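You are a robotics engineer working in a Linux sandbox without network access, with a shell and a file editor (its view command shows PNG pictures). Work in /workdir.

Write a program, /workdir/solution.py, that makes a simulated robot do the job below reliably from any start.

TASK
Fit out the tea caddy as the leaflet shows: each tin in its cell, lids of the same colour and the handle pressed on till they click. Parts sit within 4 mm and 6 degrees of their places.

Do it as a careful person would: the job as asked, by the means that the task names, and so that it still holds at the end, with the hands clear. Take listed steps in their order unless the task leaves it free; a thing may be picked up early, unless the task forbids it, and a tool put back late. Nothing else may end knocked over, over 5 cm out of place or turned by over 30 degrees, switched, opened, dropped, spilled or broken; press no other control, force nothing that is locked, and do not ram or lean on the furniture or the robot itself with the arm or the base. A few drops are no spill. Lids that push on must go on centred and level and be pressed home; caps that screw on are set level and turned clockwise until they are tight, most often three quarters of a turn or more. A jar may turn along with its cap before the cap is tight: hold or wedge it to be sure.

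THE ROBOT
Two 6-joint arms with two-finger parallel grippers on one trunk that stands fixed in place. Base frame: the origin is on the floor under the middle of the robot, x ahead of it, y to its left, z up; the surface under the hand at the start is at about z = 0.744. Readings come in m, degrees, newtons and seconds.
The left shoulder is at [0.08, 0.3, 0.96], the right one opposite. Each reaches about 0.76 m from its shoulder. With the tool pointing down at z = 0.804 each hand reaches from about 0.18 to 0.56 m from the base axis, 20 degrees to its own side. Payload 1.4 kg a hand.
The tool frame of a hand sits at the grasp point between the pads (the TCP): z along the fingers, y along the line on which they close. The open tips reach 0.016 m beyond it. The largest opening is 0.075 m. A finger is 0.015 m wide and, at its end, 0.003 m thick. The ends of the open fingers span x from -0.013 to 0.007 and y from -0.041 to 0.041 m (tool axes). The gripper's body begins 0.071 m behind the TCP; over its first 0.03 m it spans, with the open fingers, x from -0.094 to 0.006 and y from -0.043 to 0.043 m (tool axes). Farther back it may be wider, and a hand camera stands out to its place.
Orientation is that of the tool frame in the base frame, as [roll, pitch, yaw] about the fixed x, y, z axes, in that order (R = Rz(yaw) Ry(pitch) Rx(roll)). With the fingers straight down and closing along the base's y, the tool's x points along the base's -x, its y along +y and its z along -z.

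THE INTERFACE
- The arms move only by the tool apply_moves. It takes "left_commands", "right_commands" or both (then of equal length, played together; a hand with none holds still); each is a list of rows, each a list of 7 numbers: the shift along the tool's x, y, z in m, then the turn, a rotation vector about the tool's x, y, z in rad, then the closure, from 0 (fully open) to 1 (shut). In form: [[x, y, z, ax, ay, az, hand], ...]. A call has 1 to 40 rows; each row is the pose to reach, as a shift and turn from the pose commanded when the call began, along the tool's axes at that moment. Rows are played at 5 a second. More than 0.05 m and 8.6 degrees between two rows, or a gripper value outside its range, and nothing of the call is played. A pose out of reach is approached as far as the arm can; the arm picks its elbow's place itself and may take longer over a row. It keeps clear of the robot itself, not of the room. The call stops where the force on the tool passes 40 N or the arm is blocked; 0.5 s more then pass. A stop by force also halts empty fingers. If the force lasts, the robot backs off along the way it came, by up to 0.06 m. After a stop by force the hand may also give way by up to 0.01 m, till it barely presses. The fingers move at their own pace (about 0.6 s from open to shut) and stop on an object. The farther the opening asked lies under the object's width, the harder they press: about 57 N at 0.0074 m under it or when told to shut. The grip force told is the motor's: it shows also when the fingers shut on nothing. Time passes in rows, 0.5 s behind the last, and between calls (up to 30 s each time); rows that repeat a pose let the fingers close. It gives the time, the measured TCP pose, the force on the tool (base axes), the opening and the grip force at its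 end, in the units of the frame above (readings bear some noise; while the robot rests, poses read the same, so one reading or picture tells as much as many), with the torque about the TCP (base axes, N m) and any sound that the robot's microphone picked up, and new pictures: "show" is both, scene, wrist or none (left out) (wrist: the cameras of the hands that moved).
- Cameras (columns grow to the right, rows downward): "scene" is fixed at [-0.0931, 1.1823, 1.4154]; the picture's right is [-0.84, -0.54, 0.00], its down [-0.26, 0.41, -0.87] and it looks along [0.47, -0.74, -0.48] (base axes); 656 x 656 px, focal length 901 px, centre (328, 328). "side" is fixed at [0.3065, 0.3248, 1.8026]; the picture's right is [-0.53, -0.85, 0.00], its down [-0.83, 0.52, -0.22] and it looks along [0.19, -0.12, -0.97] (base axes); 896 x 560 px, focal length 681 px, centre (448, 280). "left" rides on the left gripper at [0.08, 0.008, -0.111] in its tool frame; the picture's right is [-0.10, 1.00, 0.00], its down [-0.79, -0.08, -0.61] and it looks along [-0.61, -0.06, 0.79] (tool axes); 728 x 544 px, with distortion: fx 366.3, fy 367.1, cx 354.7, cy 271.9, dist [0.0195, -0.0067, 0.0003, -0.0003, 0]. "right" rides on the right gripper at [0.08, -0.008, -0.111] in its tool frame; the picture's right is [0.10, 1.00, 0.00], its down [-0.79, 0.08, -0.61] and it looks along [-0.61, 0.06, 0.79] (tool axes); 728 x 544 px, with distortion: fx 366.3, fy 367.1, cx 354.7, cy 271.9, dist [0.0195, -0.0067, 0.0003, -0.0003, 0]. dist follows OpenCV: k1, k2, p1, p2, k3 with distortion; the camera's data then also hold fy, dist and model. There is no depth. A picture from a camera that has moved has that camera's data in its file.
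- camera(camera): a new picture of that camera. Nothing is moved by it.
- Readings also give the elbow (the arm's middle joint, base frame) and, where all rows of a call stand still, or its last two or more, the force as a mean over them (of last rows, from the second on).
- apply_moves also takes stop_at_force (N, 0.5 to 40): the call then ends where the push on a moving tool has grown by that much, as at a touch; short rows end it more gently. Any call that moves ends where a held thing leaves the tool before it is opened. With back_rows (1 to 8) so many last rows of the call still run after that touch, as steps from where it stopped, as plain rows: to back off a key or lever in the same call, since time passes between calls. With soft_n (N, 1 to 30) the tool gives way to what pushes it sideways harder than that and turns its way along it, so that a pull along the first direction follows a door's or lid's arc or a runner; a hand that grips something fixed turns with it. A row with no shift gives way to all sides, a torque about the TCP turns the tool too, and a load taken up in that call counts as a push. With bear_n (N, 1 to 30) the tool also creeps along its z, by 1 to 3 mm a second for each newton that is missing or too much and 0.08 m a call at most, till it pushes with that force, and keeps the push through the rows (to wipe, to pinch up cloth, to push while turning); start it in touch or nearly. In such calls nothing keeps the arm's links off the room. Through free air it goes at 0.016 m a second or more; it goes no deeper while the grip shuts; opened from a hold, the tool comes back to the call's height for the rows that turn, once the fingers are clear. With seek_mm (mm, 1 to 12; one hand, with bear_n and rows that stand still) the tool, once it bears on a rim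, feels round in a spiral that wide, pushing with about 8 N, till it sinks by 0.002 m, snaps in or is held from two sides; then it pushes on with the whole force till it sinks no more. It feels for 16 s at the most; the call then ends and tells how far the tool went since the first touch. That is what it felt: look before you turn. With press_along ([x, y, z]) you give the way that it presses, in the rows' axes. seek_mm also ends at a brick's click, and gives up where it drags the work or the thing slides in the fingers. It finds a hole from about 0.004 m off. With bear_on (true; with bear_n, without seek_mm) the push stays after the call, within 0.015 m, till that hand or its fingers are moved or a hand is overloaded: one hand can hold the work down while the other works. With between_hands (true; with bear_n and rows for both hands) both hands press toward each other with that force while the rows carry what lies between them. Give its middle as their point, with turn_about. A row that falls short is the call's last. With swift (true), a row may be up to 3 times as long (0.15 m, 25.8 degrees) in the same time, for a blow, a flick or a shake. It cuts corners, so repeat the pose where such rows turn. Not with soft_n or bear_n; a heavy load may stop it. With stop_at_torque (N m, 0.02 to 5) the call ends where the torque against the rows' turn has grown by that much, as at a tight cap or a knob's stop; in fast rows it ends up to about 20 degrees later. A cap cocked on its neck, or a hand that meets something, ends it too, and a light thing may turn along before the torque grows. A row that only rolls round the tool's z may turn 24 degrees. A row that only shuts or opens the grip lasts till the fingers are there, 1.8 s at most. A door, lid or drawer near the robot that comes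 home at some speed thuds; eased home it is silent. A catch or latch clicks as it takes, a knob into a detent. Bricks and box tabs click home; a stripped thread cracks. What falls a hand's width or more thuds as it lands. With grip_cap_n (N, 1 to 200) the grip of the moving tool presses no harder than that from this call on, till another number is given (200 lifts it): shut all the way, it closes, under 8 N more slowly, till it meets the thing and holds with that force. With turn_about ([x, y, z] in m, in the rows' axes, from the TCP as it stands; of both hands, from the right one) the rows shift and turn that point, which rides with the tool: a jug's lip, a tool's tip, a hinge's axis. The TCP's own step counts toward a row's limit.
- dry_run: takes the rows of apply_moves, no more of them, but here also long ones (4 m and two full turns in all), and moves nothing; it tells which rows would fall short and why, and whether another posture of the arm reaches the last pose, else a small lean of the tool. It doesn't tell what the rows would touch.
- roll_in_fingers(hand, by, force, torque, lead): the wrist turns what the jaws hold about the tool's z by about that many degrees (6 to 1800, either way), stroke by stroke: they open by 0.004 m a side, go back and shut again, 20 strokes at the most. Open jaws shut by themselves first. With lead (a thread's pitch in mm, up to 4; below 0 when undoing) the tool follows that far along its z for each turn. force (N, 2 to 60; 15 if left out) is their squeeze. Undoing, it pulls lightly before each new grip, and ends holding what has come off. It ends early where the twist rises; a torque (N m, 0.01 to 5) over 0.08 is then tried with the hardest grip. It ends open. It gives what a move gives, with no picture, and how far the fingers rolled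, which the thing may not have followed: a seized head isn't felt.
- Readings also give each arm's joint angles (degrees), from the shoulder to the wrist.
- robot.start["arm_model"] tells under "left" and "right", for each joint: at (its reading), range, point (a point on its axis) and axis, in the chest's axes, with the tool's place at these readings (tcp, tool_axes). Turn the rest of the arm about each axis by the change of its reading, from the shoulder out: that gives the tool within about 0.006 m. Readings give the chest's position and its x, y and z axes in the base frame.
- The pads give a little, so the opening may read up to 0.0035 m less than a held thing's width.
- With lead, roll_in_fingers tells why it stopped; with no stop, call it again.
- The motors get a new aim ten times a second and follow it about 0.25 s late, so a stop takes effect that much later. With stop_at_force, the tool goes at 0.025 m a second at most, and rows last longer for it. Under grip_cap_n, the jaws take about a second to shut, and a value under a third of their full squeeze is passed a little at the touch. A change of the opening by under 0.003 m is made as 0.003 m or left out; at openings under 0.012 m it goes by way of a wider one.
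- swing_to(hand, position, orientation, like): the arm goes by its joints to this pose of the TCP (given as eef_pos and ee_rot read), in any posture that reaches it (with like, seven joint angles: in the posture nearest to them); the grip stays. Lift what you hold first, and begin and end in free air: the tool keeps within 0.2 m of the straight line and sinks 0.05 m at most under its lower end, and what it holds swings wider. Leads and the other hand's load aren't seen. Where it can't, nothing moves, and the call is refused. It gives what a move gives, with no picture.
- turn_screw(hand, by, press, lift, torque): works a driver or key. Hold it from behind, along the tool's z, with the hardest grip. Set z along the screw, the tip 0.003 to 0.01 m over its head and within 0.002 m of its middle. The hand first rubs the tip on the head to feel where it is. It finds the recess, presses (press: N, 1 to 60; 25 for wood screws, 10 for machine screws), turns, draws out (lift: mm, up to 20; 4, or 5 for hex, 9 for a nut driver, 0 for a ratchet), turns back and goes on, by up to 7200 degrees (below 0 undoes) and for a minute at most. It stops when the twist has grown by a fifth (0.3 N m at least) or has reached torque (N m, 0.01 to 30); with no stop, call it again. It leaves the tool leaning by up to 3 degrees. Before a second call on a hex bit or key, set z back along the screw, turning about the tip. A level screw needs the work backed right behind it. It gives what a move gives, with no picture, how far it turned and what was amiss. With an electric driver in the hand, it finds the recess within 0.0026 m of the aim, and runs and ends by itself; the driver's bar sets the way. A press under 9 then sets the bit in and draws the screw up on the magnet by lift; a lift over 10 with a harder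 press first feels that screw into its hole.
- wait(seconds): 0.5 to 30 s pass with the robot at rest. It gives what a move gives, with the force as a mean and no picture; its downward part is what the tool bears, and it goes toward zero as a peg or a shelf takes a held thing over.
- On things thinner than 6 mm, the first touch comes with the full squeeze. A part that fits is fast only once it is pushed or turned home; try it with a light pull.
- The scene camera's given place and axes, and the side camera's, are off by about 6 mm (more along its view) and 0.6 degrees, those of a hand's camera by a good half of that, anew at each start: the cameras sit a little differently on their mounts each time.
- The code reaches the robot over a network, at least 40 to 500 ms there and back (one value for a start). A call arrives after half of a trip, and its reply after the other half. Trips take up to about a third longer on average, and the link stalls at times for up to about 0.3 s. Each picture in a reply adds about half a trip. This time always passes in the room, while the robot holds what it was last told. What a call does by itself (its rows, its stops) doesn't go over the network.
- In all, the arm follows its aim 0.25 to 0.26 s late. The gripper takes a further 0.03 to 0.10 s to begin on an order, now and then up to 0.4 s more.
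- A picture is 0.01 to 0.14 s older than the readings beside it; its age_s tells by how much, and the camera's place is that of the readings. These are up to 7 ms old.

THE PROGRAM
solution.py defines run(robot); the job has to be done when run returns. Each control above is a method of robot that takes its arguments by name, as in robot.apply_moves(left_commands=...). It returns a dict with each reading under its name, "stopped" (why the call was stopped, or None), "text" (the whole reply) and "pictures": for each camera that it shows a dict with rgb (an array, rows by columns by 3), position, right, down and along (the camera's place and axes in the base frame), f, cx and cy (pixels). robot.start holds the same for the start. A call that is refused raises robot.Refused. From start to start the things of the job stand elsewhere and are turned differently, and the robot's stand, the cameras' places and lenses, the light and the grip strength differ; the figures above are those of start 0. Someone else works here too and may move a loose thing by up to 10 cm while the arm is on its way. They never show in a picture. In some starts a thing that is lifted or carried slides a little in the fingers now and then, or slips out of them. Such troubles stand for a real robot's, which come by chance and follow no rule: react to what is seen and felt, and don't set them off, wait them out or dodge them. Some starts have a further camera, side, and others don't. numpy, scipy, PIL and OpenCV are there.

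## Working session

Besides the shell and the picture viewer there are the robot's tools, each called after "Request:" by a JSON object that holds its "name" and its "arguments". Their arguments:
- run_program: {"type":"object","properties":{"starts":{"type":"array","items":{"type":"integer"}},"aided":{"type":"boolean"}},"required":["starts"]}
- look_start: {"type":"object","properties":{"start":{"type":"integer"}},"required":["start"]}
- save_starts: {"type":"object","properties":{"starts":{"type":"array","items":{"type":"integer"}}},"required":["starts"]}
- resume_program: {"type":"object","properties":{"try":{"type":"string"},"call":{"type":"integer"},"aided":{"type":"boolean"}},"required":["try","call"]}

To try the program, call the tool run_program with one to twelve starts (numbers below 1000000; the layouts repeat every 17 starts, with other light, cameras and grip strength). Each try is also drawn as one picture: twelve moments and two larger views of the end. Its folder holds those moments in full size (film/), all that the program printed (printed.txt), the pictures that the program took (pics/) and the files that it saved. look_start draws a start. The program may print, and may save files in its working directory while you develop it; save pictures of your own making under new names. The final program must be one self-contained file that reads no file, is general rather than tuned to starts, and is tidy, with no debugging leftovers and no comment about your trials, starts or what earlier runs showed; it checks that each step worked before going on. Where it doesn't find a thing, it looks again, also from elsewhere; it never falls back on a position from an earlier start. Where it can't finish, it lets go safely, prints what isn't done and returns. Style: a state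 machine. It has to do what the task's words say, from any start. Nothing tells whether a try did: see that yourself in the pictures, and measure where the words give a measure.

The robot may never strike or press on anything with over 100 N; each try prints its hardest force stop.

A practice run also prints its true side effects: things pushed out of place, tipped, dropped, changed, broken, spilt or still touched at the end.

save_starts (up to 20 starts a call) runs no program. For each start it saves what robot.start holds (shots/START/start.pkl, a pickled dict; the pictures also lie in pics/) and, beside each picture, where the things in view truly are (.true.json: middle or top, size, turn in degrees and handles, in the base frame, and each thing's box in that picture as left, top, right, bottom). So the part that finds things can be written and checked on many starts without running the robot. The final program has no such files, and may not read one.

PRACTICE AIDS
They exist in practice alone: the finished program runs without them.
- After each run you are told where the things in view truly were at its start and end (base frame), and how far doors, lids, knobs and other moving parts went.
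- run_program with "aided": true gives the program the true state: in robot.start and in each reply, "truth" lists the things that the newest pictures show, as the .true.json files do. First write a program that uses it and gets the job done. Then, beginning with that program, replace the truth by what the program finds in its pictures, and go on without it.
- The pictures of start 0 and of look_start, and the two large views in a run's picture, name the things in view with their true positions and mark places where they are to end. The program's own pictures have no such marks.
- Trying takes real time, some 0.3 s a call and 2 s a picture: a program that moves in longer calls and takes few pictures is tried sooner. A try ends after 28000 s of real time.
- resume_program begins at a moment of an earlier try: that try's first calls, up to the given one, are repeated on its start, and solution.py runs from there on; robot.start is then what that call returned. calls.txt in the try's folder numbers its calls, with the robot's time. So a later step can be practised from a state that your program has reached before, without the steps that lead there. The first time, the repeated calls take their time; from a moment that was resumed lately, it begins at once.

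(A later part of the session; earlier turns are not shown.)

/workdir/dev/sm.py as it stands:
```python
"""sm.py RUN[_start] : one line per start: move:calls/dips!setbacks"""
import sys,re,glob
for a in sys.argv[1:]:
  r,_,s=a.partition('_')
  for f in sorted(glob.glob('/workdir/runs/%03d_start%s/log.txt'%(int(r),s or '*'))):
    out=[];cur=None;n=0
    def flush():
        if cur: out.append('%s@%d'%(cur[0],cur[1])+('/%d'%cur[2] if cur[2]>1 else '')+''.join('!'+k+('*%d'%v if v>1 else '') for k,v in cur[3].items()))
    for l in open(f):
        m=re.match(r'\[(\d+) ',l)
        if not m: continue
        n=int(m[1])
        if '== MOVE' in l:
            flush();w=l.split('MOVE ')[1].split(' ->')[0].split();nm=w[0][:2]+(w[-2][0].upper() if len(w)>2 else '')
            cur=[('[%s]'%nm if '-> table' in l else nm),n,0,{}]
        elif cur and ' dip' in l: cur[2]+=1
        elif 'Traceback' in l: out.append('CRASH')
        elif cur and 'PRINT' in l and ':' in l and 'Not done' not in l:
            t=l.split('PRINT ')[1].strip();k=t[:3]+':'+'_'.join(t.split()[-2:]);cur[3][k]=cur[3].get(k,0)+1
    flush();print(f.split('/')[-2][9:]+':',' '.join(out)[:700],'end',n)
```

```bash
cd /workdir && cat src/e_lookout.py src/g_planner.py
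```

```text
# ---------------------------------------------------------------- finding things

MOUNT_DOUBT, FIXED_CAMERA_DOUBT = spread(2.5, 2.5, 3, 0.35, 0.35, 0.35), spread(6, 6, 10, 0.6, 0.6, 0.6)
TABLE_HEIGHT, TABLE_DOUBT = 742.0, spread(z=8)
SLOT_PLAY, SEATED = spread(0.7, 0.4, 0.1, 1.2, 0.05, 0.3), spread(0, 0, 0.3, 0.3, 0.3, 0.3)
NUDGE, SLIP = spread(4, 4, yaw=2.5), spread(4, 0.2, 4, 0.5, 6, 0.5)
ON_TABLE = ("caddy", "rack", *LIDS, *TINS)


def painted(picture, shape, poses, up=(0, 0, 1)):
    """For poses before the camera: which paint spots face it, have their colour, and have that colour around them."""
    tests = []
    for colour, spots in shape.paint.items():
        facing = shape.distance(spots + 4 * unit(inv(poses)[..., None, :3, 3] - spots)) > 1.9
        around = spots + 25 * unit((spots - shape.spots.mean(0)) * (1 - np.abs(up)))
        tests.append([facing, *(picture.has_colour(colour, picture.project(carry(poses, points)))
                                for points in (spots, around))])
    return np.concatenate(tests, -1)


class Lookout:
    """Keeps the world in step with the pictures, and finds the things that are new or have moved."""

    def __init__(self, world):
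        self.world = world
        self.sightings = dict.fromkeys(SHAPES, 0)
        self.label_votes = 0.0
        world.put("table", None, shift(z=TABLE_HEIGHT), TABLE_DOUBT)

    def study(self, picture, wanted=()):
        """Takes in a picture and returns the things seen in it."""
        world = self.world
        self.calibrate(picture)
        seen, doubted = self.confirm(picture, [name for name in SHAPES if name in world.bodies])
        if len(doubted) > max(2, len(seen)) and picture.hand:
            world.loosen(picture.hand + " offset", np.diag((0.4 * OFFSET_DOUBT) ** 2))
        more, doubted = self.confirm(picture, doubted)
        seen += more
        for name in SHAPES:
            if doubted.get(name, 1) < 0.45:
                self.sightings[name] = 0
            loose = name in ON_TABLE and (name not in world.bodies or world.bodies[name].parent == "table")
            if loose and name not in seen and (name in doubted or name in wanted or not self.sightings[name]):
                seen += [name] * self.search(picture, name, name in wanted)
        if "caddy" in seen:
            self.read_label(picture)
        return seen

    def calibrate(self, picture):
        world, hand = self.world, picture.hand
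        if picture.camera not in world.bodies:
            if hand:
                mount = inv(forward(hand, world.stance[hand][0])) @ picture.told_pose
                world.put(picture.camera, hand, mount, MOUNT_DOUBT)
            else:
                world.put(picture.camera, None, picture.told_pose, FIXED_CAMERA_DOUBT)
        if hand:
            match = world.match(picture, hand + " gripper")
            if match.score > 0.65 and match.surprise < 30:
                world.absorb(picture, hand + " gripper", match)

    def paint(self, picture, name, match, trust):
        """The share of the paint in sight that has its colour; with little in sight, the trust counts."""
        facing, coloured, _ = painted(picture, SHAPES[name], match.pose)
        spots = carry(self.world.pose(picture.camera) @ match.pose, SHAPES[name].spots)
        facing &= self.world.in_sight(picture, spots, name) & (SHAPES[name].distance(SHAPES[name].spots) < 1)
        return ((facing & coloured).sum() + 4 * trust) / (facing.sum() + 4)

    def confirm(self, picture, names):
        """The things seen where expected, and the scores of those that fit badly although in plain view."""
        seen, doubted = [], {}
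        for name in names:
            body, match, slack = self.world.bodies[name], self.world.match(picture, name), 0
            mishap = SLIP if body.parent in HANDS else level(body.pose, NUDGE) * (body.parent == "table")
            if mishap.any() and (match.share > 0.4 or match.extent > 60) and (match.score < 0.55 or match.surprise > 25):
                wider = self.world.match(picture, name, mishap)
                if wider.score > 0.65 and wider.score - 0.005 * wider.surprise > match.score - 0.005 * match.surprise + 0.1:
                    match, slack = wider, mishap
            plausible = match.score and match.surprise < 30 and self.paint(picture, name, match, 1) > 0.35
            enough = 0.45 if (body.parent in HANDS or lean(body.pose) > 1) and match.share > 0.6 else 0.58
            if plausible and match.score > enough and (match.share > 0.25 or match.extent > 35):
                self.world.loosen(name, slack)
                self.world.absorb(picture, name, match)
                self.sightings[name] += 1
                seen.append(name)
            elif match.share > 0.6:
                doubted[name] = match.score * plausible
        return seen, doubted

    def candidates(self, picture, name, rest):
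        """Free places on the table at which the picture has the colours of the thing, if it rests so."""
        shape, camera = SHAPES[name], self.world.relation("table", picture.camera)[0]
        colour, spots = next(iter(shape.paint.items()))
        pixels = grid(*(range(0, size, 3) for size in picture.size))
        pixels = pixels[picture.has_colour(colour, pixels)]
        if len(pixels) < 8:
            return []
        rays = rotate(camera, picture.rays(RANDOM.permutation(pixels)[:400]))
        rays = rays[rays[:, 2] < -0.1]
        places = camera[:3, 3] + rays * (carry(rest, spots)[:, 2].mean() - camera[2, 3]) / rays[:, 2:]
        others = [other for other in self.world.riders("table") if other != name and self.sightings[other] > 1]
        places = places[self.world.clearance(carry(self.world.pose("table"), places * (1, 1, 0) + (0, 0, 3)), others, 9) > 5]
        turning = 0 if shape.rings and not lean(rest) else 1 / shape.radius
        places[:, 2] = RANDOM.uniform(-np.pi, np.pi, len(places)) * shape.radius
        for width in shape.radius * np.array([0.3, 0.15, 0.08, 0.04, 0]):
            if not len(places):
                return []
            poses = shift(*places[:, :2].T) @ turn("z", places[:, 2] * turning) @ rest
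            facing, coloured, around = painted(picture, shape, inv(camera) @ poses, rest[2, :3])
            scores, kept = (facing & coloured).sum(1) / (facing.sum(1) + 2) - 0.7 * around.mean(1), []
            while len(kept) < 4 and scores.max() > (0.15 if width else 0.4):
                kept.append(scores.argmax())
                scores[norm((places - places[kept[-1]]) * (1, 1, turning > 0), axis=1) < shape.radius] = 0
            places = np.repeat(places[kept], 50, 0)
            places += width * RANDOM.normal(size=places.shape) * (np.arange(len(places)) % 50 > 0)[:, None]
        return list(poses[kept])

    def try_pose(self, picture, name, pose):
        """How well a thing and what it bears fit the picture near a pose on the table, that pose made good, and the match."""
        trial = self.world.copy()
        self.place(trial, name, pose, spread(5, 5, yaw=10 if lean(pose) > 0.1 else 4 * (not SHAPES[name].rings)))
        match = trial.match(picture, name)
        if not match.score or match.share < 0.55 and match.extent < 90 or self.paint(picture, name, match, 0) < 0.55:
            return 0, pose, match
        trial.absorb(picture, name, match)
        riders = [trial.match(picture, part) for part in trial.riders(name) if match.score > 0.6]
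        score = np.mean([match.score, *(rider.score + 0.08 for rider in riders if rider.share > 0.4)])
        return min(score, match.score), trial.bodies[name].pose, match

    def search(self, picture, name, fallen):
        poses = self.candidates(picture, name, np.eye(4))
        if name == "caddy" and name in self.world.bodies:
            poses = [pose @ turn("z", np.pi * (pose[:3, 0] @ self.world.pose(name)[:3, 0] < 0)) for pose in poses]
        if fallen and name in TINS:
            poses += [pose @ inv(TOPPLED) @ turn("z", yaw * DEG) @ TOPPLED
                      for pose in self.candidates(picture, name, TOPPLED) for yaw in range(0, 360, 90)]
        for keep in (2, 1):
            fits = sorted((self.try_pose(picture, name, pose) for pose in poses), key=lambda fit: -fit[0])
            poses = [pose for score, pose, _ in fits[:keep] if score > 0.4]
        if not poses or fits[0][0] < (0.52 if lean(poses[0]) > 0.1 else 0.66):
            return False
        self.place(self.world, name, poses[0], spread(60, 60, yaw=30 * (lean(poses[0]) > 0.1 or not SHAPES[name].rings)))
        self.world.absorb(picture, name, fits[0][2])
        self.sightings[name] = 1
        return True

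    @staticmethod
    def place(world, name, pose, covariance):
        world.put(name, "table", pose, level(pose, covariance), SHAPES[name])
        for part, slot in RACKED.items():
            if name == "rack" and part not in world.bodies:
                world.put(part, name, shift(0, slot, RACK_FLOOR), SLOT_PLAY, SHAPES[part])

    def read_label(self, picture):
        """Votes on whether the leaf label is on the wall that is taken for the caddy's front."""
        for side in SIDES:
            spots = LABEL * (1, side, 1)
            if self.world.in_sight(picture, carry(self.world.pose("caddy"), spots)).all():
                pixels = picture.project(carry(self.world.relation(picture.camera, "caddy")[0], spots))
                if np.linalg.svd(pixels - pixels.mean(0))[1][1] > 10:
                    self.label_votes += side * (0.6 - picture.has_colour("wood", pixels).mean())


class Ground:
    """A map that tells bare table from its edge and from things that aren't part of the job."""
    STEP, CORNER, SIZE = 10, np.array([0, -900]), (110, 180)

    def __init__(self):
        self.cells = self.CORNER + self.STEP * grid(*map(range, self.SIZE))
        self.views, self.votes = np.zeros((2, len(self.cells)))
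        self.reaches, self.heights = np.zeros((2, *self.SIZE))

    def study(self, world, picture):
        points = carry(world.pose("table"), np.c_[self.cells, np.ones(len(self.cells))])
        gap = world.clearance(points, [name for name in ON_TABLE if name in world.bodies], 80)
        seen = world.in_sight(picture, points)
        known = seen & (gap > 15) & (gap < 60)
        if known.sum() > 100:
            pixels = picture.project(carry(inv(world.pose(picture.camera)), points))
            red, green, blue = np.log(picture.read(cv2.blur(picture.rgb, (3, 3)), pixels[None])[0] + 3.0).T
            blueness, redness, brightness = (v - np.median(v[known]) for v in (blue - green, red - green, green))
            bare = (blueness > -0.09) & (blueness < 0.2) & (np.abs(redness) < 0.15) & (brightness > -0.6)
            self.views += seen | (gap < 10)
            self.votes += (seen & bare) | (gap < 10)

    def finish(self, world):
        """Draws the maps; beyond the things' own outline, nothing is taken for table."""
        bare = ((self.votes > 0.35 * self.views) & (self.votes > 1)).reshape(self.SIZE)
        bare = cv2.medianBlur(bare.astype(np.uint8), 3)
        taken = (np.maximum.accumulate(bare) > bare) & (self.views > 1).reshape(self.SIZE)
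        taken = cv2.morphologyEx(taken.astype(np.uint8), cv2.MORPH_OPEN, np.ones((3, 3)))
        self.heights = taken * np.minimum(40 + 1.6 * self.STEP * cv2.distanceTransform(taken, cv2.DIST_L2, 3), 260)
        corners = [carry(world.pose(name), SHAPES[name].solids[0]) for name in ON_TABLE if name in world.bodies]
        planes = ConvexHull(np.vstack([*corners, *SHOULDER.values()])[:, :2]).equations
        bare &= (self.cells @ planes[:, :2].T + planes[:, 2] < 20).all(1).reshape(self.SIZE)
        self.reaches = self.STEP * cv2.distanceTransform(bare, cv2.DIST_L2, 3)

    def at(self, image, points):
        cell = np.clip(np.round((points[..., :2] - self.CORNER) / self.STEP), 0, np.subtract(self.SIZE, 1))
        return image[tuple(np.moveaxis(cell.astype(int), -1, 0))]

    def room(self, points):
        """How far the bare table reaches around each point."""
        return self.at(self.reaches, points)

    def clutter(self, points):
        """The likely height of whatever else stands at each point."""
        return self.at(self.heights, points)


# ---------------------------------------------------------------- postures and paths

DOWN = np.diag([-1.0, 1, -1, 1])
PAD_POINT = np.array([2.0, 0, 9])
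FINGER_END = np.array([(7, 0, 15.9), (-3.9, 0, 15.9), (-16.7, 0, 2.1)])
TRUNK = Shape([box((-100, 125), 420, (830, 895))])


def slanted(tilt):
    """The tool pointing down, with its fingers swung by the tilt towards x."""
    return turn("y", -np.asarray(tilt, float)) @ DOWN


def stand_by(hand, bearing, out, height, yaw=0, tilt=0, roll=0):
    """A posture high over the table, given about the shoulder in degrees and millimetres."""
    place = shift(*SHOULDER[hand]) @ turn("z", bearing * DEG) @ shift(out, 0, height)
    return inverse(hand, place @ turn("z", yaw * DEG) @ slanted(tilt * DEG) @ turn("x", roll * DEG))


REST = {"left": stand_by("left", 25, 200, 30), "right": stand_by("right", -20, 200, 30)}


def finger_probes(opening):
    """Points on the fingers, and the margins that they are to keep."""
    depths = np.array([15.9, 12, 8, 3, -3, -11, -20, -30, -42, -54, -68])
    back = np.interp(-depths, (-15.9, -2.1, 35, 53), (-3.9, -16.7, -50, -96))
    thick = np.interp(-depths, (-15.9, 0, 11, 54), (2.9, 5.6, 7.6, 25))
    points = np.vstack([np.c_[7 + share * (back - 7), side * (opening / 2 + layer * thick), depths]
                        for share, layer in ((0, 0), (0, 1), (0.5, 1), (1, 1), (1, 0)) for side in SIDES])
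    points = np.vstack([points, grid((7, -45, -96), (-43, -20, 0, 20, 43), (-66, -84))])
    return points, 0.05 * (15.9 - points[:, 2])


def hand_clearance(world, hand, joints, opening, ignoring=(), load=None):
    """For each posture, the least room around the arm and what it holds, and the points that were tried."""
    tool = world.tool_at(hand, joints)
    points, margins = finger_probes(opening)
    if load:
        outline = carry(world.bodies[load].pose, SHAPES[load].fixed_edges[::3, :3])
        points, margins = np.vstack([points, outline]), np.r_[margins, np.zeros(len(outline))]
    centres, radii = spheres(hand, joints + world.joint_error(hand, joints), ARM_SPHERES[4:])
    points = np.concatenate([carry(tool, points), carry(world.base_error(hand), centres)], -2)
    margins = np.r_[margins, radii]
    names = [name for name in SHAPES if name in world.bodies and name not in (*ignoring, load)]
    gaps = np.minimum(world.clearance(points, names, margins + 24), points[..., 2] - world.pose("table")[2, 3])
    return (np.minimum(gaps, TRUNK.distance(points)) - margins).min(-1), points


def posture_cost(joints):
    """Grows as a joint nears its limit or the elbow straightens."""
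    room = np.minimum(leeway(joints), (joints[..., 2] - LOWEST[2]) / 2.5) / DEG
    return np.where(room > 0.5, 6 * np.exp(-np.abs(room) / 3), np.inf)


class Planner:
    """Finds postures and paths that keep clear of everything known."""

    def __init__(self, world, ground):
        self.world, self.ground = world, ground

    def load(self, hand):
        return next(iter(self.world.riders(hand)), None)

    def crowding(self, hand, joints, opening, ignoring=(), load=None):
        """A cost for each posture that grows as the hand nears something."""
        gap, points = hand_clearance(self.world, hand, joints, opening, ignoring, load)
        clutter = (self.ground.clutter(points) + self.world.pose("table")[2, 3] - points[..., 2]).max(-1)
        return np.where(gap > 0.3, 6 * np.exp(-np.abs(gap) / 2.5), np.inf) + np.maximum(clutter, 0) / 5

    def pose_costs(self, hand, tools, opening, lift, ignoring=()):
        """The cost of coming straight down to each of these poses of the tool."""
        costs = np.zeros(tools.shape[:-2])
        for height in (0, lift, lift / 2):
            alive = np.isfinite(costs)
            joints = self.world.joints_for(hand, shift(z=height) @ tools[alive])
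            cost = posture_cost(joints)
            if np.isfinite(cost).any():
                cost[np.isfinite(cost)] += self.crowding(hand, joints[np.isfinite(cost)], opening, ignoring)
            costs[alive] = np.maximum(costs[alive], cost)
        return costs

    def arm_gap(self, hand, joints, other_joints):
        (own, own_radii), (other, other_radii) = (spheres(name, angles, ARM_SPHERES + HAND_SPHERES)
                                                  for name, angles in ((hand, joints), (OTHER[hand], other_joints)))
        return (norm(own[..., None, :] - other, axis=-1) - own_radii[:, None] - other_radii).min((-1, -2))

    def levelled(self, hand, path):
        """The path with the wrist turned so that a load leans no more than at its ends."""
        tools = forward(hand, path)
        up = unit(np.linspace(tools[0, 2, :3], tools[-1, 2, :3], len(path)))
        twist = np.cross(up, tools[:, 2, :3])
        pivot = shift(*inv(FLANGE)[:3, 3])
        turned = inverse(hand, tools @ pivot @ to_pose(np.c_[0 * twist, twist]) @ inv(pivot))
        return np.clip(turned, np.minimum(LOWEST, path), np.maximum(HIGHEST, path))

    def route(self, hand, goal, opening):
        """A low path to a posture that has room all the way."""
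        start, load = self.world.stance[hand][0], self.load(hand)
        best, best_cost = None, np.inf
        for height, drawn_in in product((0, 30, 60, 100, 150, 220), (False, True)):
            first, last = raised(start, max(0, height - self.lead(hand, start, goal))), \
                raised(goal, max(0, height - self.lead(hand, goal, start)))
            detour = [np.r_[end[0], REST[hand][1:4], end[4:]] for end in (first, last)] if drawn_in else []
            across = between(first, *detour, last)
            path = np.vstack([between(start, first)[:-1], self.levelled(hand, across) if load else across,
                              between(last, goal)[1:]])
            gap, points = hand_clearance(self.world, hand, path, opening, load=load)
            clutter = (self.ground.clutter(points) + self.world.pose("table")[2, 3] - points[..., 2]).max(-1)
            gap = np.minimum(gap, self.arm_gap(hand, path, self.world.stance[OTHER[hand]][0]))
            away = [norm(points[..., :2] - points[end, :, :2], axis=-1).max(1) for end in (0, -1)]
            wanted = np.minimum(16, np.minimum(gap[0] + 0.2 * away[0], gap[-1] + 0.2 * away[1]) - 2)
            cost = (height / 50 + 3 * drawn_in + 2 * max(0, (wanted - gap).max())
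                    + max(0, clutter.max() - max(clutter[0], clutter[-1], -15)) / 4)
            if cost < best_cost and gap.min() > min(3, gap[0] - 2, gap[-1] - 2):
                best, best_cost = path, cost
            if best_cost < height / 50 + 0.5:
                break
        if best is None:
            raise Setback("no free path")
        return best

    @staticmethod
    def lead(hand, joints, other):
        """How much higher the tool is in the one posture than in the other."""
        return max(0, forward(hand, joints)[2, 3] - forward(hand, other)[2, 3])

    def viewpoint(self, hand, picture, points, axis, others):
        """A posture from which the camera sees the points about along the axis, clear of the other arm's postures."""
        world, count, middle = self.world, 3000, points.mean(0)
        bearing = np.arctan2(*(middle - SHOULDER[hand])[1::-1]) + RANDOM.uniform(-1.5, 1.5, count)
        distance = RANDOM.uniform(220, 420, count)
        aim = to_pose(np.c_[np.zeros((count, 3)), RANDOM.uniform((-0.55, 0.15, -1), (0.55, 0.6, 1), (count, 3))])
        tools = (shift(*middle) @ turn("z", bearing) @ slanted(RANDOM.uniform(0.2, 1.15, count)) @ shift(z=-distance)
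                 @ aim @ shift(*-world.bodies[picture.camera].pose[:3, 3]))
        joints = world.joints_for(hand, tools)
        good = leeway(joints) > 5 * DEG
        for other in others:
            good[good] = self.arm_gap(hand, joints[good], other) > 35
        views = middle - carry(tools[good], [world.bodies[picture.camera].pose[:3, 3]])[:, 0]
        merits = np.minimum(np.abs(unit(views) @ axis), 0.75) - distance[good] / 1000
        order = np.argsort(-merits)[:300]
        order = order[self.crowding(hand, joints[good][order], 10) < 0.004][:50]
        trial, best, best_score = world.copy(), None, -np.inf
        for posture, merit in zip(joints[good][order], merits[order]):
            trial.stance.update({hand: (posture, 0), OTHER[hand]: (others[0], 0)})
            score = merit + 1.5 * trial.in_sight(picture, points).mean()
            if score > best_score:
                best, best_score = posture, score
        return best
```

```bash
cd /workdir && export OMP_NUM_THREADS=1; python dev/sm.py 18; cat dev/replay.py; cat dev/lg.sh
```

```text
0: [blL]@8 [ra]@23 [ra]@38 loD@51/3 fiD@162/5 seD@282/2 yeT@356 reT@388 grT@419 puT@449 orT@475 blT@506 yeL@535 reL@556/2 grL@587/2 puL@638/2 orL@664 blL@689/2 ha@736/4 [ra]@832 end 851
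14: [blL]@8 [blT]@26 [puT]@44 [blT]@59 [ca]@77 loD@104/7 fiD@322/3 seD@415/4 grT@558 reT@583 yeT@617 blT@646 orT@679 puT@707 grL@736/5 reL@828/13!ENT:go_in yeL@1023/2 blL@1074/5 orL@1143!REA:free_path orL@1145!REA:free_path orL@1146!REA:free_path orL@1147!REA:free_path orL@1148!REA:free_path orL@1149!REA:free_path orL@1150!REA:free_path orL@1151!REA:free_path orL@1152!REA:free_path orL@1153!REA:free_path orL@1154!REA:free_path orL@1155!REA:free_path orL@1156!REA:free_path orL@1157!REA:free_path orL@1158!REA:free_path orL@1159!REA:free_path orL@1160!REA:free_path orL@1161!REA:free_path orL@1162!REA:free_path orL@1163!REA:free_path end 1165
2: [orT]@8 [grL]@14 end 31
29: loD@8/17!ENT:go_in*2 fiD@458/12!ENT:go_in seD@775/11!ENT:go_in yeT@1086 reT@1121 grT@1147 CRASH puT@1176 end 1201
33: loD@8 CRASH fiD@49/55!ENT:of_reach!REC:of_reach*2!ENT:measured_one*4!LOW:is_stuck!ENT:go_in*5 end 1201
4: [yeL]@8 [orL]@27 [ra]@43 loD@65 fiD@112/2 seD@152/3 yeT@197/2 reT@240 grT@266 puT@292 orT@316 blT@340 yeL@365 reL@390/2 grL@429!GRI:green_lid grL@438 grL@442/2 puL@468/2 orL@510 blL@546 ha@579/3 [ra]@687 end 711
7: [orL]@8 [puL]@23 [ca]@39 [ra]@62 [ca]@76 [ra]@89 loD@102/7 fiD@280/12!ENT:go_in seD@631 yeT@671 reT@703!LIF:measured_one grT@716 [reT]@742 [reT]@760 reT@776 puT@803 orT@831 blT@863 yeL@901 reL@945/2 grL@997 puL@1025/2 orL@1060/4 blL@1100/2 CRASH ha@1140 end 1201
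8: [ca]@8 [ra]@25 loD@39/4 fiD@161/11!ENT:go_in seD@476 grT@535 reT@567 yeT@596/2 blT@631 orT@669 puT@693 grL@717 reL@746/3 yeL@780/2 blL@823 orL@860/2 puL@887 ha@927/3 [ra]@998 end 1016
"""replay.py run n0 count : redo the looks, compare the held thing's place in the caddy with the truth"""
import sys; sys.path.insert(0,'/workdir/dev')
from rv import *
def true_in_caddy(e,w,name):
    T=e['r'].get('truth') or [];c=[t for t in T if t['name']=='tea caddy']
    mid=carry(w.pose(name),[SHAPES[name].middle])[0]
    T=[t for t in T if name.split()[-1] in t['name'] and norm(np.array(t['centre'])*1e3-mid)<20]
    if not c or not T: return np.full(4,np.nan)
    d=(np.array(T[0]['centre'])-c[0]['centre'])*1e3;yaw=c[0]['yaw']*DEG
    if np.cos(yaw-heading(w.pose('caddy')))<0: yaw+=np.pi
    t=rotate(turn('z',-yaw),d)+(0,0,22);R=w.relation('caddy',name)[0]
    return np.r_[carry(R,[SHAPES[name].middle])[0]-t,lean(R)/DEG-T[0]['tilt']]
def replay(run,n0,count,verbose=False):
    Lg=log(run);n0=next(e['n'] for e in Lg[n0:] if 'world' in e and any(p in HANDS and k in SHAPES for k,(p,_) in e['world']['bodies'].items()))
    w,L=rebuild(Lg[n0]['world']);hand=next(h for h in HANDS if w.riders(h));name=w.riders(hand)[0];out=[];held=[]
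    pads=adjoint(inv(w.bodies[name].pose)@shift(*PAD_POINT))
    for e in Lg[n0:]:
        if e['parents'].get(name)!=hand or len(out)>=count: break
        w.take_stance({h:(read_joints(e['r'],h),round(e['r'][h+'_width']*1e3,1)) for h in HANDS})
        if 'world' in e:
            touch=Lg[e['n']-1]['by'] in('dip','go','g')
            w.loosen(name,pads@spread(.3,.02,.3,.04,2.5 if touch else .4,.04)@pads.T)
            if touch: w.loosen('caddy',.5*spread(1,1,yaw=.4))
            for c in (OTHER[hand],hand):
                if c in e['r']['pictures']: L.study(picture(run,e['n'],c))
            out.append(true_in_caddy(e,w,name));P=w.bodies[name].pose;held.append([*inv(P)[[0,2],3],np.arctan2(P[0,2],-P[2,2])/DEG])
            if verbose: print(e['n'],out[-1],np.array(held[-1]))
    out=np.array(out);return '%s@%d %s n%d err %s sd %s steps %s'%(run[9:],n0,name[:9],len(out),np.nanmean(out,0),np.nanstd(out,0),np.median(abs(np.diff(held,axis=0)),0))
def job(a):
    run,n0,c=a.split(':');return replay(full(run),int(n0),int(c),len(sys.argv)==2)
if __name__=='__main__':
    from multiprocessing import Pool
    import warnings;warnings.simplefilter('ignore')
    for r in Pool(2).imap(job,sys.argv[1:]): print(r,flush=True)
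#!/bin/bash
# lg.sh run from to : compact log between call numbers
awk -v a=$2 -v b=$3 '{n=substr($1,2)+0; if (n>=a && n<=b) print}' /workdir/runs/$1/log.txt | sed -E 's/^\[([0-9]+) [0-9]+\]/\1/; s/ +/ /g; s/\[ /[/g; s/ \]/]/g; s/-0\.([] ])/0\1/g; s/\.([] ])/\1/g; s/([[ -])0\./\1./g' | cut -c1-${4:-170}
```

```bash
cd /workdir && dev/lg.sh 018_start29 8 150 130
```

```text
8 look lr ca ra grL yeL blL orL puL grT reT yeT blT puT loD fiSD seSD ha 16 
8 == MOVE long divider right -> caddy cost 4.9 tilt 40 from [565 -134] to [437 131]
8 REACH
11 look r ra loD 4 
11 GRIP
14 settle 3 2 [2 -2.5 1.2 -.3 -.2 -.1]
15 go [.2 1.4 -.4 -.1 .1 .2] 
15 settle 0 1.50 [.2 1.4 -.4 -.1 .1 .2]
16 fingers .00 4.10 59.30
16 LIFT
17 go [1.5 -.4 4.6 0 -.3 -.1] 
17 CARRY
21 look lr ca loD 10 [-3.1 0 47.7 -3.1 -1.2 47.3] lean [.1 -.7]
21 ENTER
21 settle 0 3 [1.2 2.9 .6 -.1 -.3 .4]
24 settle 3 .30 [-1.3 .4 -4.5 .1 .3 0]
25 look lr ca loD 10 [.7 -1.6 42.9 .7 -1.3 43.5] lean [-.2 .7]
25 settle 0 .30 [-1.5 .4 -5.2 .1 .4 -.1]
26 dip [-.5 .3 36.4 -.5 .5 35.9] lean [.1 .1]
27 look lr ca loD 10 [-.4 .2 36 -.4 .3 35.2] lean [.3 .1]
28 go [-1.1 0 -.9 0 .1 0] [.3 -.7 44 .3 -.6 43.5] lean [.2 .2]
32 settle 4 .30 [-1.1 .3 -3.5 .1 .1 0]
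33 look lr ca loD 10 [.3 -.9 42 .3 -.7 42] lean [0 .3]
36 settle 3 .30 [-1.2 .3 -4.5 .1 .2 0]
37 look lr ca loD 10 [.5 -1 42.4 .5 -.9 42.9] lean [-.2 .5]
38 settle 1 .30 [-1.1 .3 -4.7 .1 .3 0]
39 look lr ca loD 10 [.6 -1.2 42.8 .6 -1 43.6] lean [-.3 .7]
41 settle 2 .30 [-.6 .3 -3 .1 .2 0]
42 look lr ca loD 10 [-.4 .2 40.6 -.4 .4 39.9] lean [.2 .1]
43 dip [-.9 1 36.4 -.9 1.1 35.3] lean [.4 -.1]
44 look lr ca loD 10 [-.6 .4 36.2 -.6 .3 35.2] lean [.3 0]
45 go [.6 -.1 1.6 0 -.2 0] [-.9 1 42.2 -.9 .9 40.5] lean [.6 -.4]
49 settle 4 .30 [-1 -.2 -3.1 .1 .2 -.1]
50 look lr ca loD 10 [.1 .4 40.9 .1 .6 40.7] lean [.1 .3]
53 settle 3 .30 [-1 .1 -3.9 .1 .2 0]
54 look lr ca loD 10 [.5 -.2 42.7 .5 -.1 43.1] lean [-.1 .5]
57 settle 3 .30 [-.9 .1 -3.7 .1 .2 0]
58 look lr ca loD 10 [.2 .2 41.2 .2 .4 40.9] lean [.1 .3]
60 settle 2 .30 [-1.2 .2 -4.1 .1 .2 0]
61 look lr ca loD 10 [.4 0 41.6 .4 .1 41.9] lean [-.1 .4]
62 dip [-.1 .7 37.8 -.1 .8 37.5] lean [.1 .2]
63 look lr ca loD 10 [0 .6 37.4 0 .5 37] lean [.1 .2]
64 go [1 0 .5 0 0 0] [-.5 1.4 42.4 -.5 1.4 42.1] lean [.1 .2]
71 settle 7 .30 [-1.3 .5 -6.1 .1 .3 .1]
72 look lr ca loD 10 [-2.2 -3.6 44 -2.2 -5 44.8] lean [-.2 .6]
80 settle 8 .30 [-1.7 -.2 -5.3 0 .2 -.3]
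81 look lr ca loD 10 [-.2 -3.3 43 -.2 -2.7 43.5] lean [-.2 .3]
89 settle 8 .30 [-.5 .1 -3 -.1 .1 -.1]
90 look lr ca loD 10 [-1.7 -1.6 40.3 -1.7 -2.1 41.1] lean [-.3 -.2]
98 settle 8 .30 [-1 .3 -3 -.2 .1 0]
99 look lr ca loD 10 [-.8 -2.2 39.8 -.9 -2.6 41.1] lean [-.4 0]
100 dip [-2.2 -1.1 36.3 -2.2 -1.6 36.7] lean [-.1 -.5]
101 look lr ca loD 10 [-1.3 -.7 37 -1.3 -1 37.2] lean [-.1 -.5]
102 go [-1.2 0 -2.2 0 0 0] [-.6 -1.9 44.6 -.6 -2.1 44.9] lean [-.1 -.5]
110 settle 8 .30 [-1.4 -.2 -3.4 -.2 .2 -.2]
111 look lr ca loD 10 [2.5 -.3 40.6 2.4 .6 42.1] lean [-.5 0]
116 settle 5 .30 [-1.5 -.1 -5.3 -.1 .3 -.2]
117 look lr ca loD 10 [-1.2 -3.3 43.4 -1.2 -3.8 44.7] lean [-.4 .4]
120 settle 3 .30 [-1.5 .2 -4.6 -.1 .3 -.2]
121 look lr ca loD 10 [3.5 -.9 41.8 3.5 .4 43.2] lean [-.5 .4]
127 settle 6 .30 [-1.3 .6 -3.7 .1 .3 .1]
128 look lr ca loD 10 [-1 -2.9 42.1 -1 -4 42.4] lean [-.1 .7]
129 dip [-2.1 -1.3 38.1 -2.1 -2.5 37.5] lean [.2 .2]
130 look lr ca loD 10 [-2.2 -.8 37.9 -2.2 -2 36.6] lean [.4 .1]
131 go [-.3 .2 -.1 0 -.1 0] [-2.2 -1.2 44.1 -2.2 -2.4 42.5] lean [.5 0]
134 settle 3 .30 [-1.4 .6 -6 -.1 .3 .1]
135 look lr ca loD 10 [-.4 -1.4 43.8 -.4 -1.6 45.6] lean [-.6 .4]
138 settle 3 .30 [-1.9 .4 -5.2 -.1 .4 .1]
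139 look lr ca loD 10 [.3 -1.4 42.8 .3 -1.4 44.7] lean [-.6 .4]
139 settle 0 .30 [-1.7 0 -5.7 -.2 .4 0]
140 dip [-1.1 .6 36.6 -1.1 .6 37.3] lean [-.2 -.2]
141 look lr ca loD 10 [-.9 .4 36.6 -.9 .4 36.9] lean [-.1 -.2]
142 go [.1 -.2 -.1 0 -.1 0] [-.7 .5 42.7 -.7 .6 42.7] lean [0 -.4]
147 settle 5 .30 [-1.5 .1 -4 -.1 .3 -.1]
148 look lr ca loD 10 [1.7 .5 41.2 1.6 1.2 42.9] lean [-.5 .3]
```

```bash
cd /workdir && export OMP_NUM_THREADS=1; python dev/replay.py 18_29:8:12 18_29:458:12 18_29:775:12 18_7:280:12 18_8:161:12 18_14:104:12 18_0:162:10 18_4:65:10
```

```text
29@21 long divi n12 err [-0.27  0.5  -0.2  -0.3 ] sd [0.26 0.36 0.27 0.36] steps [0.03 0.12 0.07]
29@469 first sho n12 err [ 0.2  -0.07 -0.11 -0.44] sd [0.27 0.25 0.16 0.26] steps [0.05 0.03 0.03]
29@787 second sh n12 err [ 0.61  0.23  0.41 -0.15] sd [0.26 0.25 0.25 0.4 ] steps [0.09 0.04 0.06]
7@290 first sho n12 err [-0.37 -0.05  0.69 -0.28] sd [0.25 0.32 0.09 0.4 ] steps [0.09 0.03 0.04]
8@171 first sho n12 err [-0.21  0.37  0.6   0.07] sd [0.33 0.25 0.3  0.41] steps [0.04 0.02 0.03]
14@116 long divi n12 err [ 0.44 -0.28  0.44  0.08] sd [0.18 0.28 0.21 0.35] steps [0.07 0.04 0.03]
0@172 first sho n10 err [-0.16 -0.09  0.77  0.05] sd [0.3  0.31 0.26 0.31] steps [0.07 0.04 0.03]
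4@76 long divi n8 err [ 0.41 -0.11 -0.01  0.2 ] sd [0.38 0.35 0.22 0.27] steps [0.03 0.09 0.05]
```

```bash
cd /workdir && grep -l seek runs/*/calls.txt | head; ls runs | tr '\n' ' '; sed -n 95,191p src/b_shapes.py; cat dev/zv.py
```

```text
002_start0 003_start13 003_start7 003_start9 004_start0 004_start12 004_start4 004_start9 005_start0 005_start11 005_start14 005_start15 005_start2 005_start9 006_start2 006_start4 007_start2 007_start4 008_start18 008_start20 008_start22 008_start23 008_start27 008_start29 008_start33 008_start9 013_start27 013_start29 013_start9 014_start0 014_start22 015_start15 015_start22 015_start23 015_start27 015_start29 015_start33 015_start9 016_start23 016_start29 017_start0 017_start29 017_start33 017_start4 017_start7 017_start8 018_start0 018_start14 018_start2 018_start29 018_start33 018_start4 018_start7 018_start8         along = [-inner_length, *(x * PITCH / 2 + dx * groove for x, dx in product(SIDES, SIDES)), inner_length]
        across = [-inner_width, -groove, groove, inner_width]
        for stops, inward in (([(x, side * inner_width, RIM) for x in along], (0, side * depth, 0)),
                              ([(side * inner_length, y, RIM) for y in across], (side * depth, 0, 0))):
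            stops = np.array(stops)
            lines += [*stops.reshape(-1, 2, 3), *(stops[1:-1] + inward).reshape(-1, 2, 3)]
            lines += [(stop, (*stop[:2], FLOOR)) for stop in stops[1:-1]]
    return Shape(solids, lines, paint={"wood": grid(range(-96, 97, 32), range(-60, 61, 30), [RIM])})


def rack_shape():
    plate = box(108.1, (-95.9, 56.2), (0, RACK_TOP))
    paint = {"wood": grid(range(-54, 55, 18), (-80, -40, 0), [RACK_FLOOR + DIVIDER_HEIGHT]),
             "dark": np.vstack([grid((-100, -80, 80, 100), range(-88, -20, 20), [RACK_TOP]),
                                grid(range(-60, 61, 30), [-90], [RACK_TOP])])}
    return Shape([plate], wires(plate) + wires(box(102, (31.3, 49.2), (RACK_TOP, RACK_TOP))), paint=paint)


def divider_shape(length, notches, web):
    """A board with notches at the given places; the web is the span of height that they leave."""
    stops = [-length, *(x + side * 3.1 for x, side in product(notches, SIDES)), length]
    spans = [web if k % 2 else (0, DIVIDER_HEIGHT) for k in range(len(stops) - 1)]
    lower, upper = ([(x, span[k]) for *ends, span in zip(stops, stops[1:], spans) for x in ends] for k in (0, 1))
    outline = [corner for corner in lower + upper[::-1] if (lower + upper).count(corner) == 1]
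    lines = [((x0, y, z0), (x1, y, z1))
             for (x0, z0), (x1, z1) in zip(outline, outline[1:] + outline[:1]) for y in (-2.5, 2.5)]
    return Shape([box(ends, 2.5, span) for *ends, span in zip(stops, stops[1:], spans)],
                 lines + [((x, -2.5, z), (x, 2.5, z)) for x, z in outline],
                 paint={"wood": grid(np.linspace(4 - length, length - 4, 6), (-2.5, 2.5), (4, 19, 34))})


def handle_shape():
    legs = [box((side * 96.7, side * 100.7), 8, (0, GRIP_HEIGHT + 2)) for side in SIDES]
    bar, grip = (box(x, y, (GRIP_HEIGHT - z, GRIP_HEIGHT + z)) for x, y, z in ((100.7, 8, 2), (49.3, 8.9, 6.4)))
    return Shape([*legs, bar, grip], [line for solid in (*legs, bar, grip) for line in wires(solid)],
                 paint={"brown": np.vstack([grid(range(-44, 45, 11), (-8.9, 8.9), [GRIP_HEIGHT]),
                                            grid(range(-44, 45, 11), [0], [GRIP_HEIGHT + 6.4])])})


def tin_shape(colour):
    body = drum((25.2, 0), (25.2, 60.5), (23.6, 61.6))
    neck = drum((23.6, 61.6), (23.6, 68), (22, TIN_HEIGHT))
    return Shape([body, neck], rings=[(25.2, 1), (25.2, 40.3), (25.2, 58.6), (23.6, 61.6), (21.75, TIN_HEIGHT)],
                 flanks=[(25.2, 1, 58)], paint={colour: drum((25.2, 6), (25.2, 20), (25.2, 34))})


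def lid_shape(colour):
    return Shape([drum((25.7, 0), (25.7, 12.7), (24.3, LID_HEIGHT))], rings=[(25.7, -0.3), (25.7, 12.7)],
                 flanks=[(25.7, 0, 12)], paint={colour: drum((22, LID_HEIGHT), (12, LID_HEIGHT), (25.7, 7))})


def gripper_shape(opening):
    """A finger's corners are given as x, the distance behind the pad's face, and z."""
    tip, knee, hip = (7.05, 2.85, 15.9), (7.15, 7.6, -11.15), (7.5, 25.1, -53.9)
    heel, ankle, root = (-3.85, 0, 15.9), (-16.65, 0, 2.1), (-50.05, 2.25, -35)
    waist = [knee, (7, 0, -11), (-28, 1, -11), (-28, 7, -11)]
    pieces = [[tip, (7, 0, 15.9), heel, (-3.85, 2.8, 15.9), ankle, *waist],
              [*waist, root, hip, (7, 2, -54), (-68, 3, -54), (-68, 25, -54)]]
    outline = np.array([(tip, knee), (knee, hip), ((7.05, 0, 15.9), heel), (heel, ankle), (ankle, root)])
    solids = [box((-96, 6), 43, (-84, -66)), drum((29, -84), (29, -195)) - (44, 0, 0)]
    lines = []
    for side in SIDES:
        solids += [(np.array(piece) + (0, opening / 2, 0)) * (1, side, 1)
                   for piece in (*pieces, box((-96, 7.4), (2, 25), (-68, -54)))]
        lines += list((outline + (0, opening / 2, 0)) * (1, side, 1))
    return Shape(solids + [box((-96, 7.4), opening / 2 + 3, (-70, -62))], lines)


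ARM_SPHERES = ((1, (0, 0, 130), 50), (2, (0, 0, 0), 55), (2, (55, 0, 45), 50), (2, (120, 0, 55), 42),
               (2, (185, 0, 60), 42), (3, (0, 0, 0), 48), (3, (74, 0, 0), 42), (3, (74, 0, 68), 40),
               (6, (-44, 0, -110), 40), (6, (30, 0, -122), 22), (6, (88, 0, -120), 25))
HAND_SPHERES = ((6, (0, 0, -5), 42), *((6, (x, y, -60), 42) for x in (-20, -70) for y in (-30, 30)))


def spheres(hand, joints, table):
    """Centres and radii of spheres that are given by link, place and radius."""
    poses = links(hand, joints)
    return (np.concatenate([carry(poses[link], [place]) for link, place, _ in table], -2),
            np.array([radius for *_, radius in table]))


# ---------------------------------------------------------------- the parts, as the leaflet shows them

CELLS = dict(zip(("green", "red", "yellow", "blue", "orange", "purple"),
                 grid((PITCH / 2, -PITCH / 2), (-PITCH, 0, PITCH))[:, ::-1]))
DIVIDERS = ("long divider", "first short divider", "second short divider")
TINS = tuple(colour + " tin" for colour in CELLS)
LIDS = tuple(colour + " lid" for colour in CELLS)
RACKED = dict(zip((*DIVIDERS, "handle"), (0, -40, -80, 40)))
SHAPES = {"caddy": caddy_shape(), "rack": rack_shape(),
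          **{colour + " lid": lid_shape(colour) for colour in CELLS},
          **{colour + " tin": tin_shape(colour) for colour in CELLS},
          DIVIDERS[0]: divider_shape(89.0, (-PITCH / 2, PITCH / 2), (0, 18.2)),
          **{name: divider_shape(59.4, (0,), (19.9, DIVIDER_HEIGHT)) for name in DIVIDERS[1:]},
          "handle": handle_shape()}
TOPPLED = shift(z=25.2) @ turn("y", 90 * DEG) @ shift(z=-20)
LABEL = grid(range(-12, 13, 3), [-66], range(13, 32, 3))
"""zv.py run:call:cam[:name[:flag]] ... zoomed overlay about a thing (default: the held one); flag n = no overlay, 0 = before study"""
import sys; sys.path.insert(0,'/workdir/dev')
from rv import *
ims=[];N=len(sys.argv)-1;W,Hh=(640,430) if N<5 else (480,330)
for a in sys.argv[1:]:
    run,n,c,nm,o=(a.split(':')+['',''])[:5];run=full(run);n=next(e['n'] for e in log(run)[int(n):] if 'world' in e);w,L=rebuild(log(run)[n]['world'])
    name=next(k for k in SHAPES if k in w.bodies and (''.join(x[:2] for x in k.split())==nm if nm else w.bodies[k].parent in HANDS))
    hand=w.bodies[name].parent;p=picture(run,n,{'h':hand,'o':OTHER.get(hand),**CAM}[c]);m=w.match(p,name)
    print(a,n,'%.2f/%.2f/%.0f'%(m.score,m.share,m.surprise),end='; ')
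    if not o: L.study(p)
    s=SHAPES[name];u=p.project(carry(w.relation(p.camera,name)[0],box(*zip(s.low,s.high)))).clip(0,p.size);mid=(u.max(0)+u.min(0))/2;half=max(np.ptp(u[:,0])*.62,np.ptp(u[:,1])*.62*W/Hh,70)
    z=3;im=overlay(w,p,['x'] if o=='n' else None,z)
    im=cv2.resize(cv2.getRectSubPix(im,(int(2*half*z),int(2*half*z*Hh/W)),tuple(mid*z)),(W,Hh),interpolation=cv2.INTER_AREA)
    if p.hand: im=im[::-1,::-1].copy()
    cv2.putText(im,a,(5,20),0,.5,(0,0,255),1);ims.append(im)
cv2.imwrite('/workdir/v/a.png',mont(ims,min(N,2 if N<5 else 3),W,Hh))
```

```bash
cd /workdir && export OMP_NUM_THREADS=1; sed -n 78,95p src/b_shapes.py; python dev/zv.py 18_29:27:h::n 18_29:27:o::n 18_29:44:h 18_29:44:o
```

```text
    angles = np.arange(0, 360, 20) * DEG
    return np.array([(radius * np.cos(a), radius * np.sin(a), z) for radius, z in rings for a in angles])


RIM, FLOOR, PITCH = 44.0, 6.0, 59.2
RACK_TOP, RACK_FLOOR = 17.8, 5.0
DIVIDER_HEIGHT, TIN_HEIGHT, LID_HEIGHT, GRIP_HEIGHT = 38.0, 71.1, 14.0, 101.2


def caddy_shape():
    length, width, inner_length, inner_width, groove, depth = 105.0, 64.5, 86.4, 56.9, 3.15, 3.5
    solids = [box(length, width, (0, FLOOR))]
    lines = wires(box(length, width, (0, RIM))) + wires(box(inner_length, inner_width, (FLOOR, FLOOR)))
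    for side in SIDES:
        solids += [box(length, (side * inner_width, side * width), (0, RIM)),
                   box((side * inner_length, side * length), width, (0, RIM))]
        lines += wires(box((side * 96.0, side * 101.4), 8.8, (RIM, RIM)))
        along = [-inner_length, *(x * PITCH / 2 + dx * groove for x, dx in product(SIDES, SIDES)), inner_length]
18_29:27:h::n 27 0.72/0.49/1; 18_29:27:o::n 27 0.62/0.87/1; 18_29:44:h 44 0.72/0.50/1; 18_29:44:o 44 0.61/0.87/0; 
```

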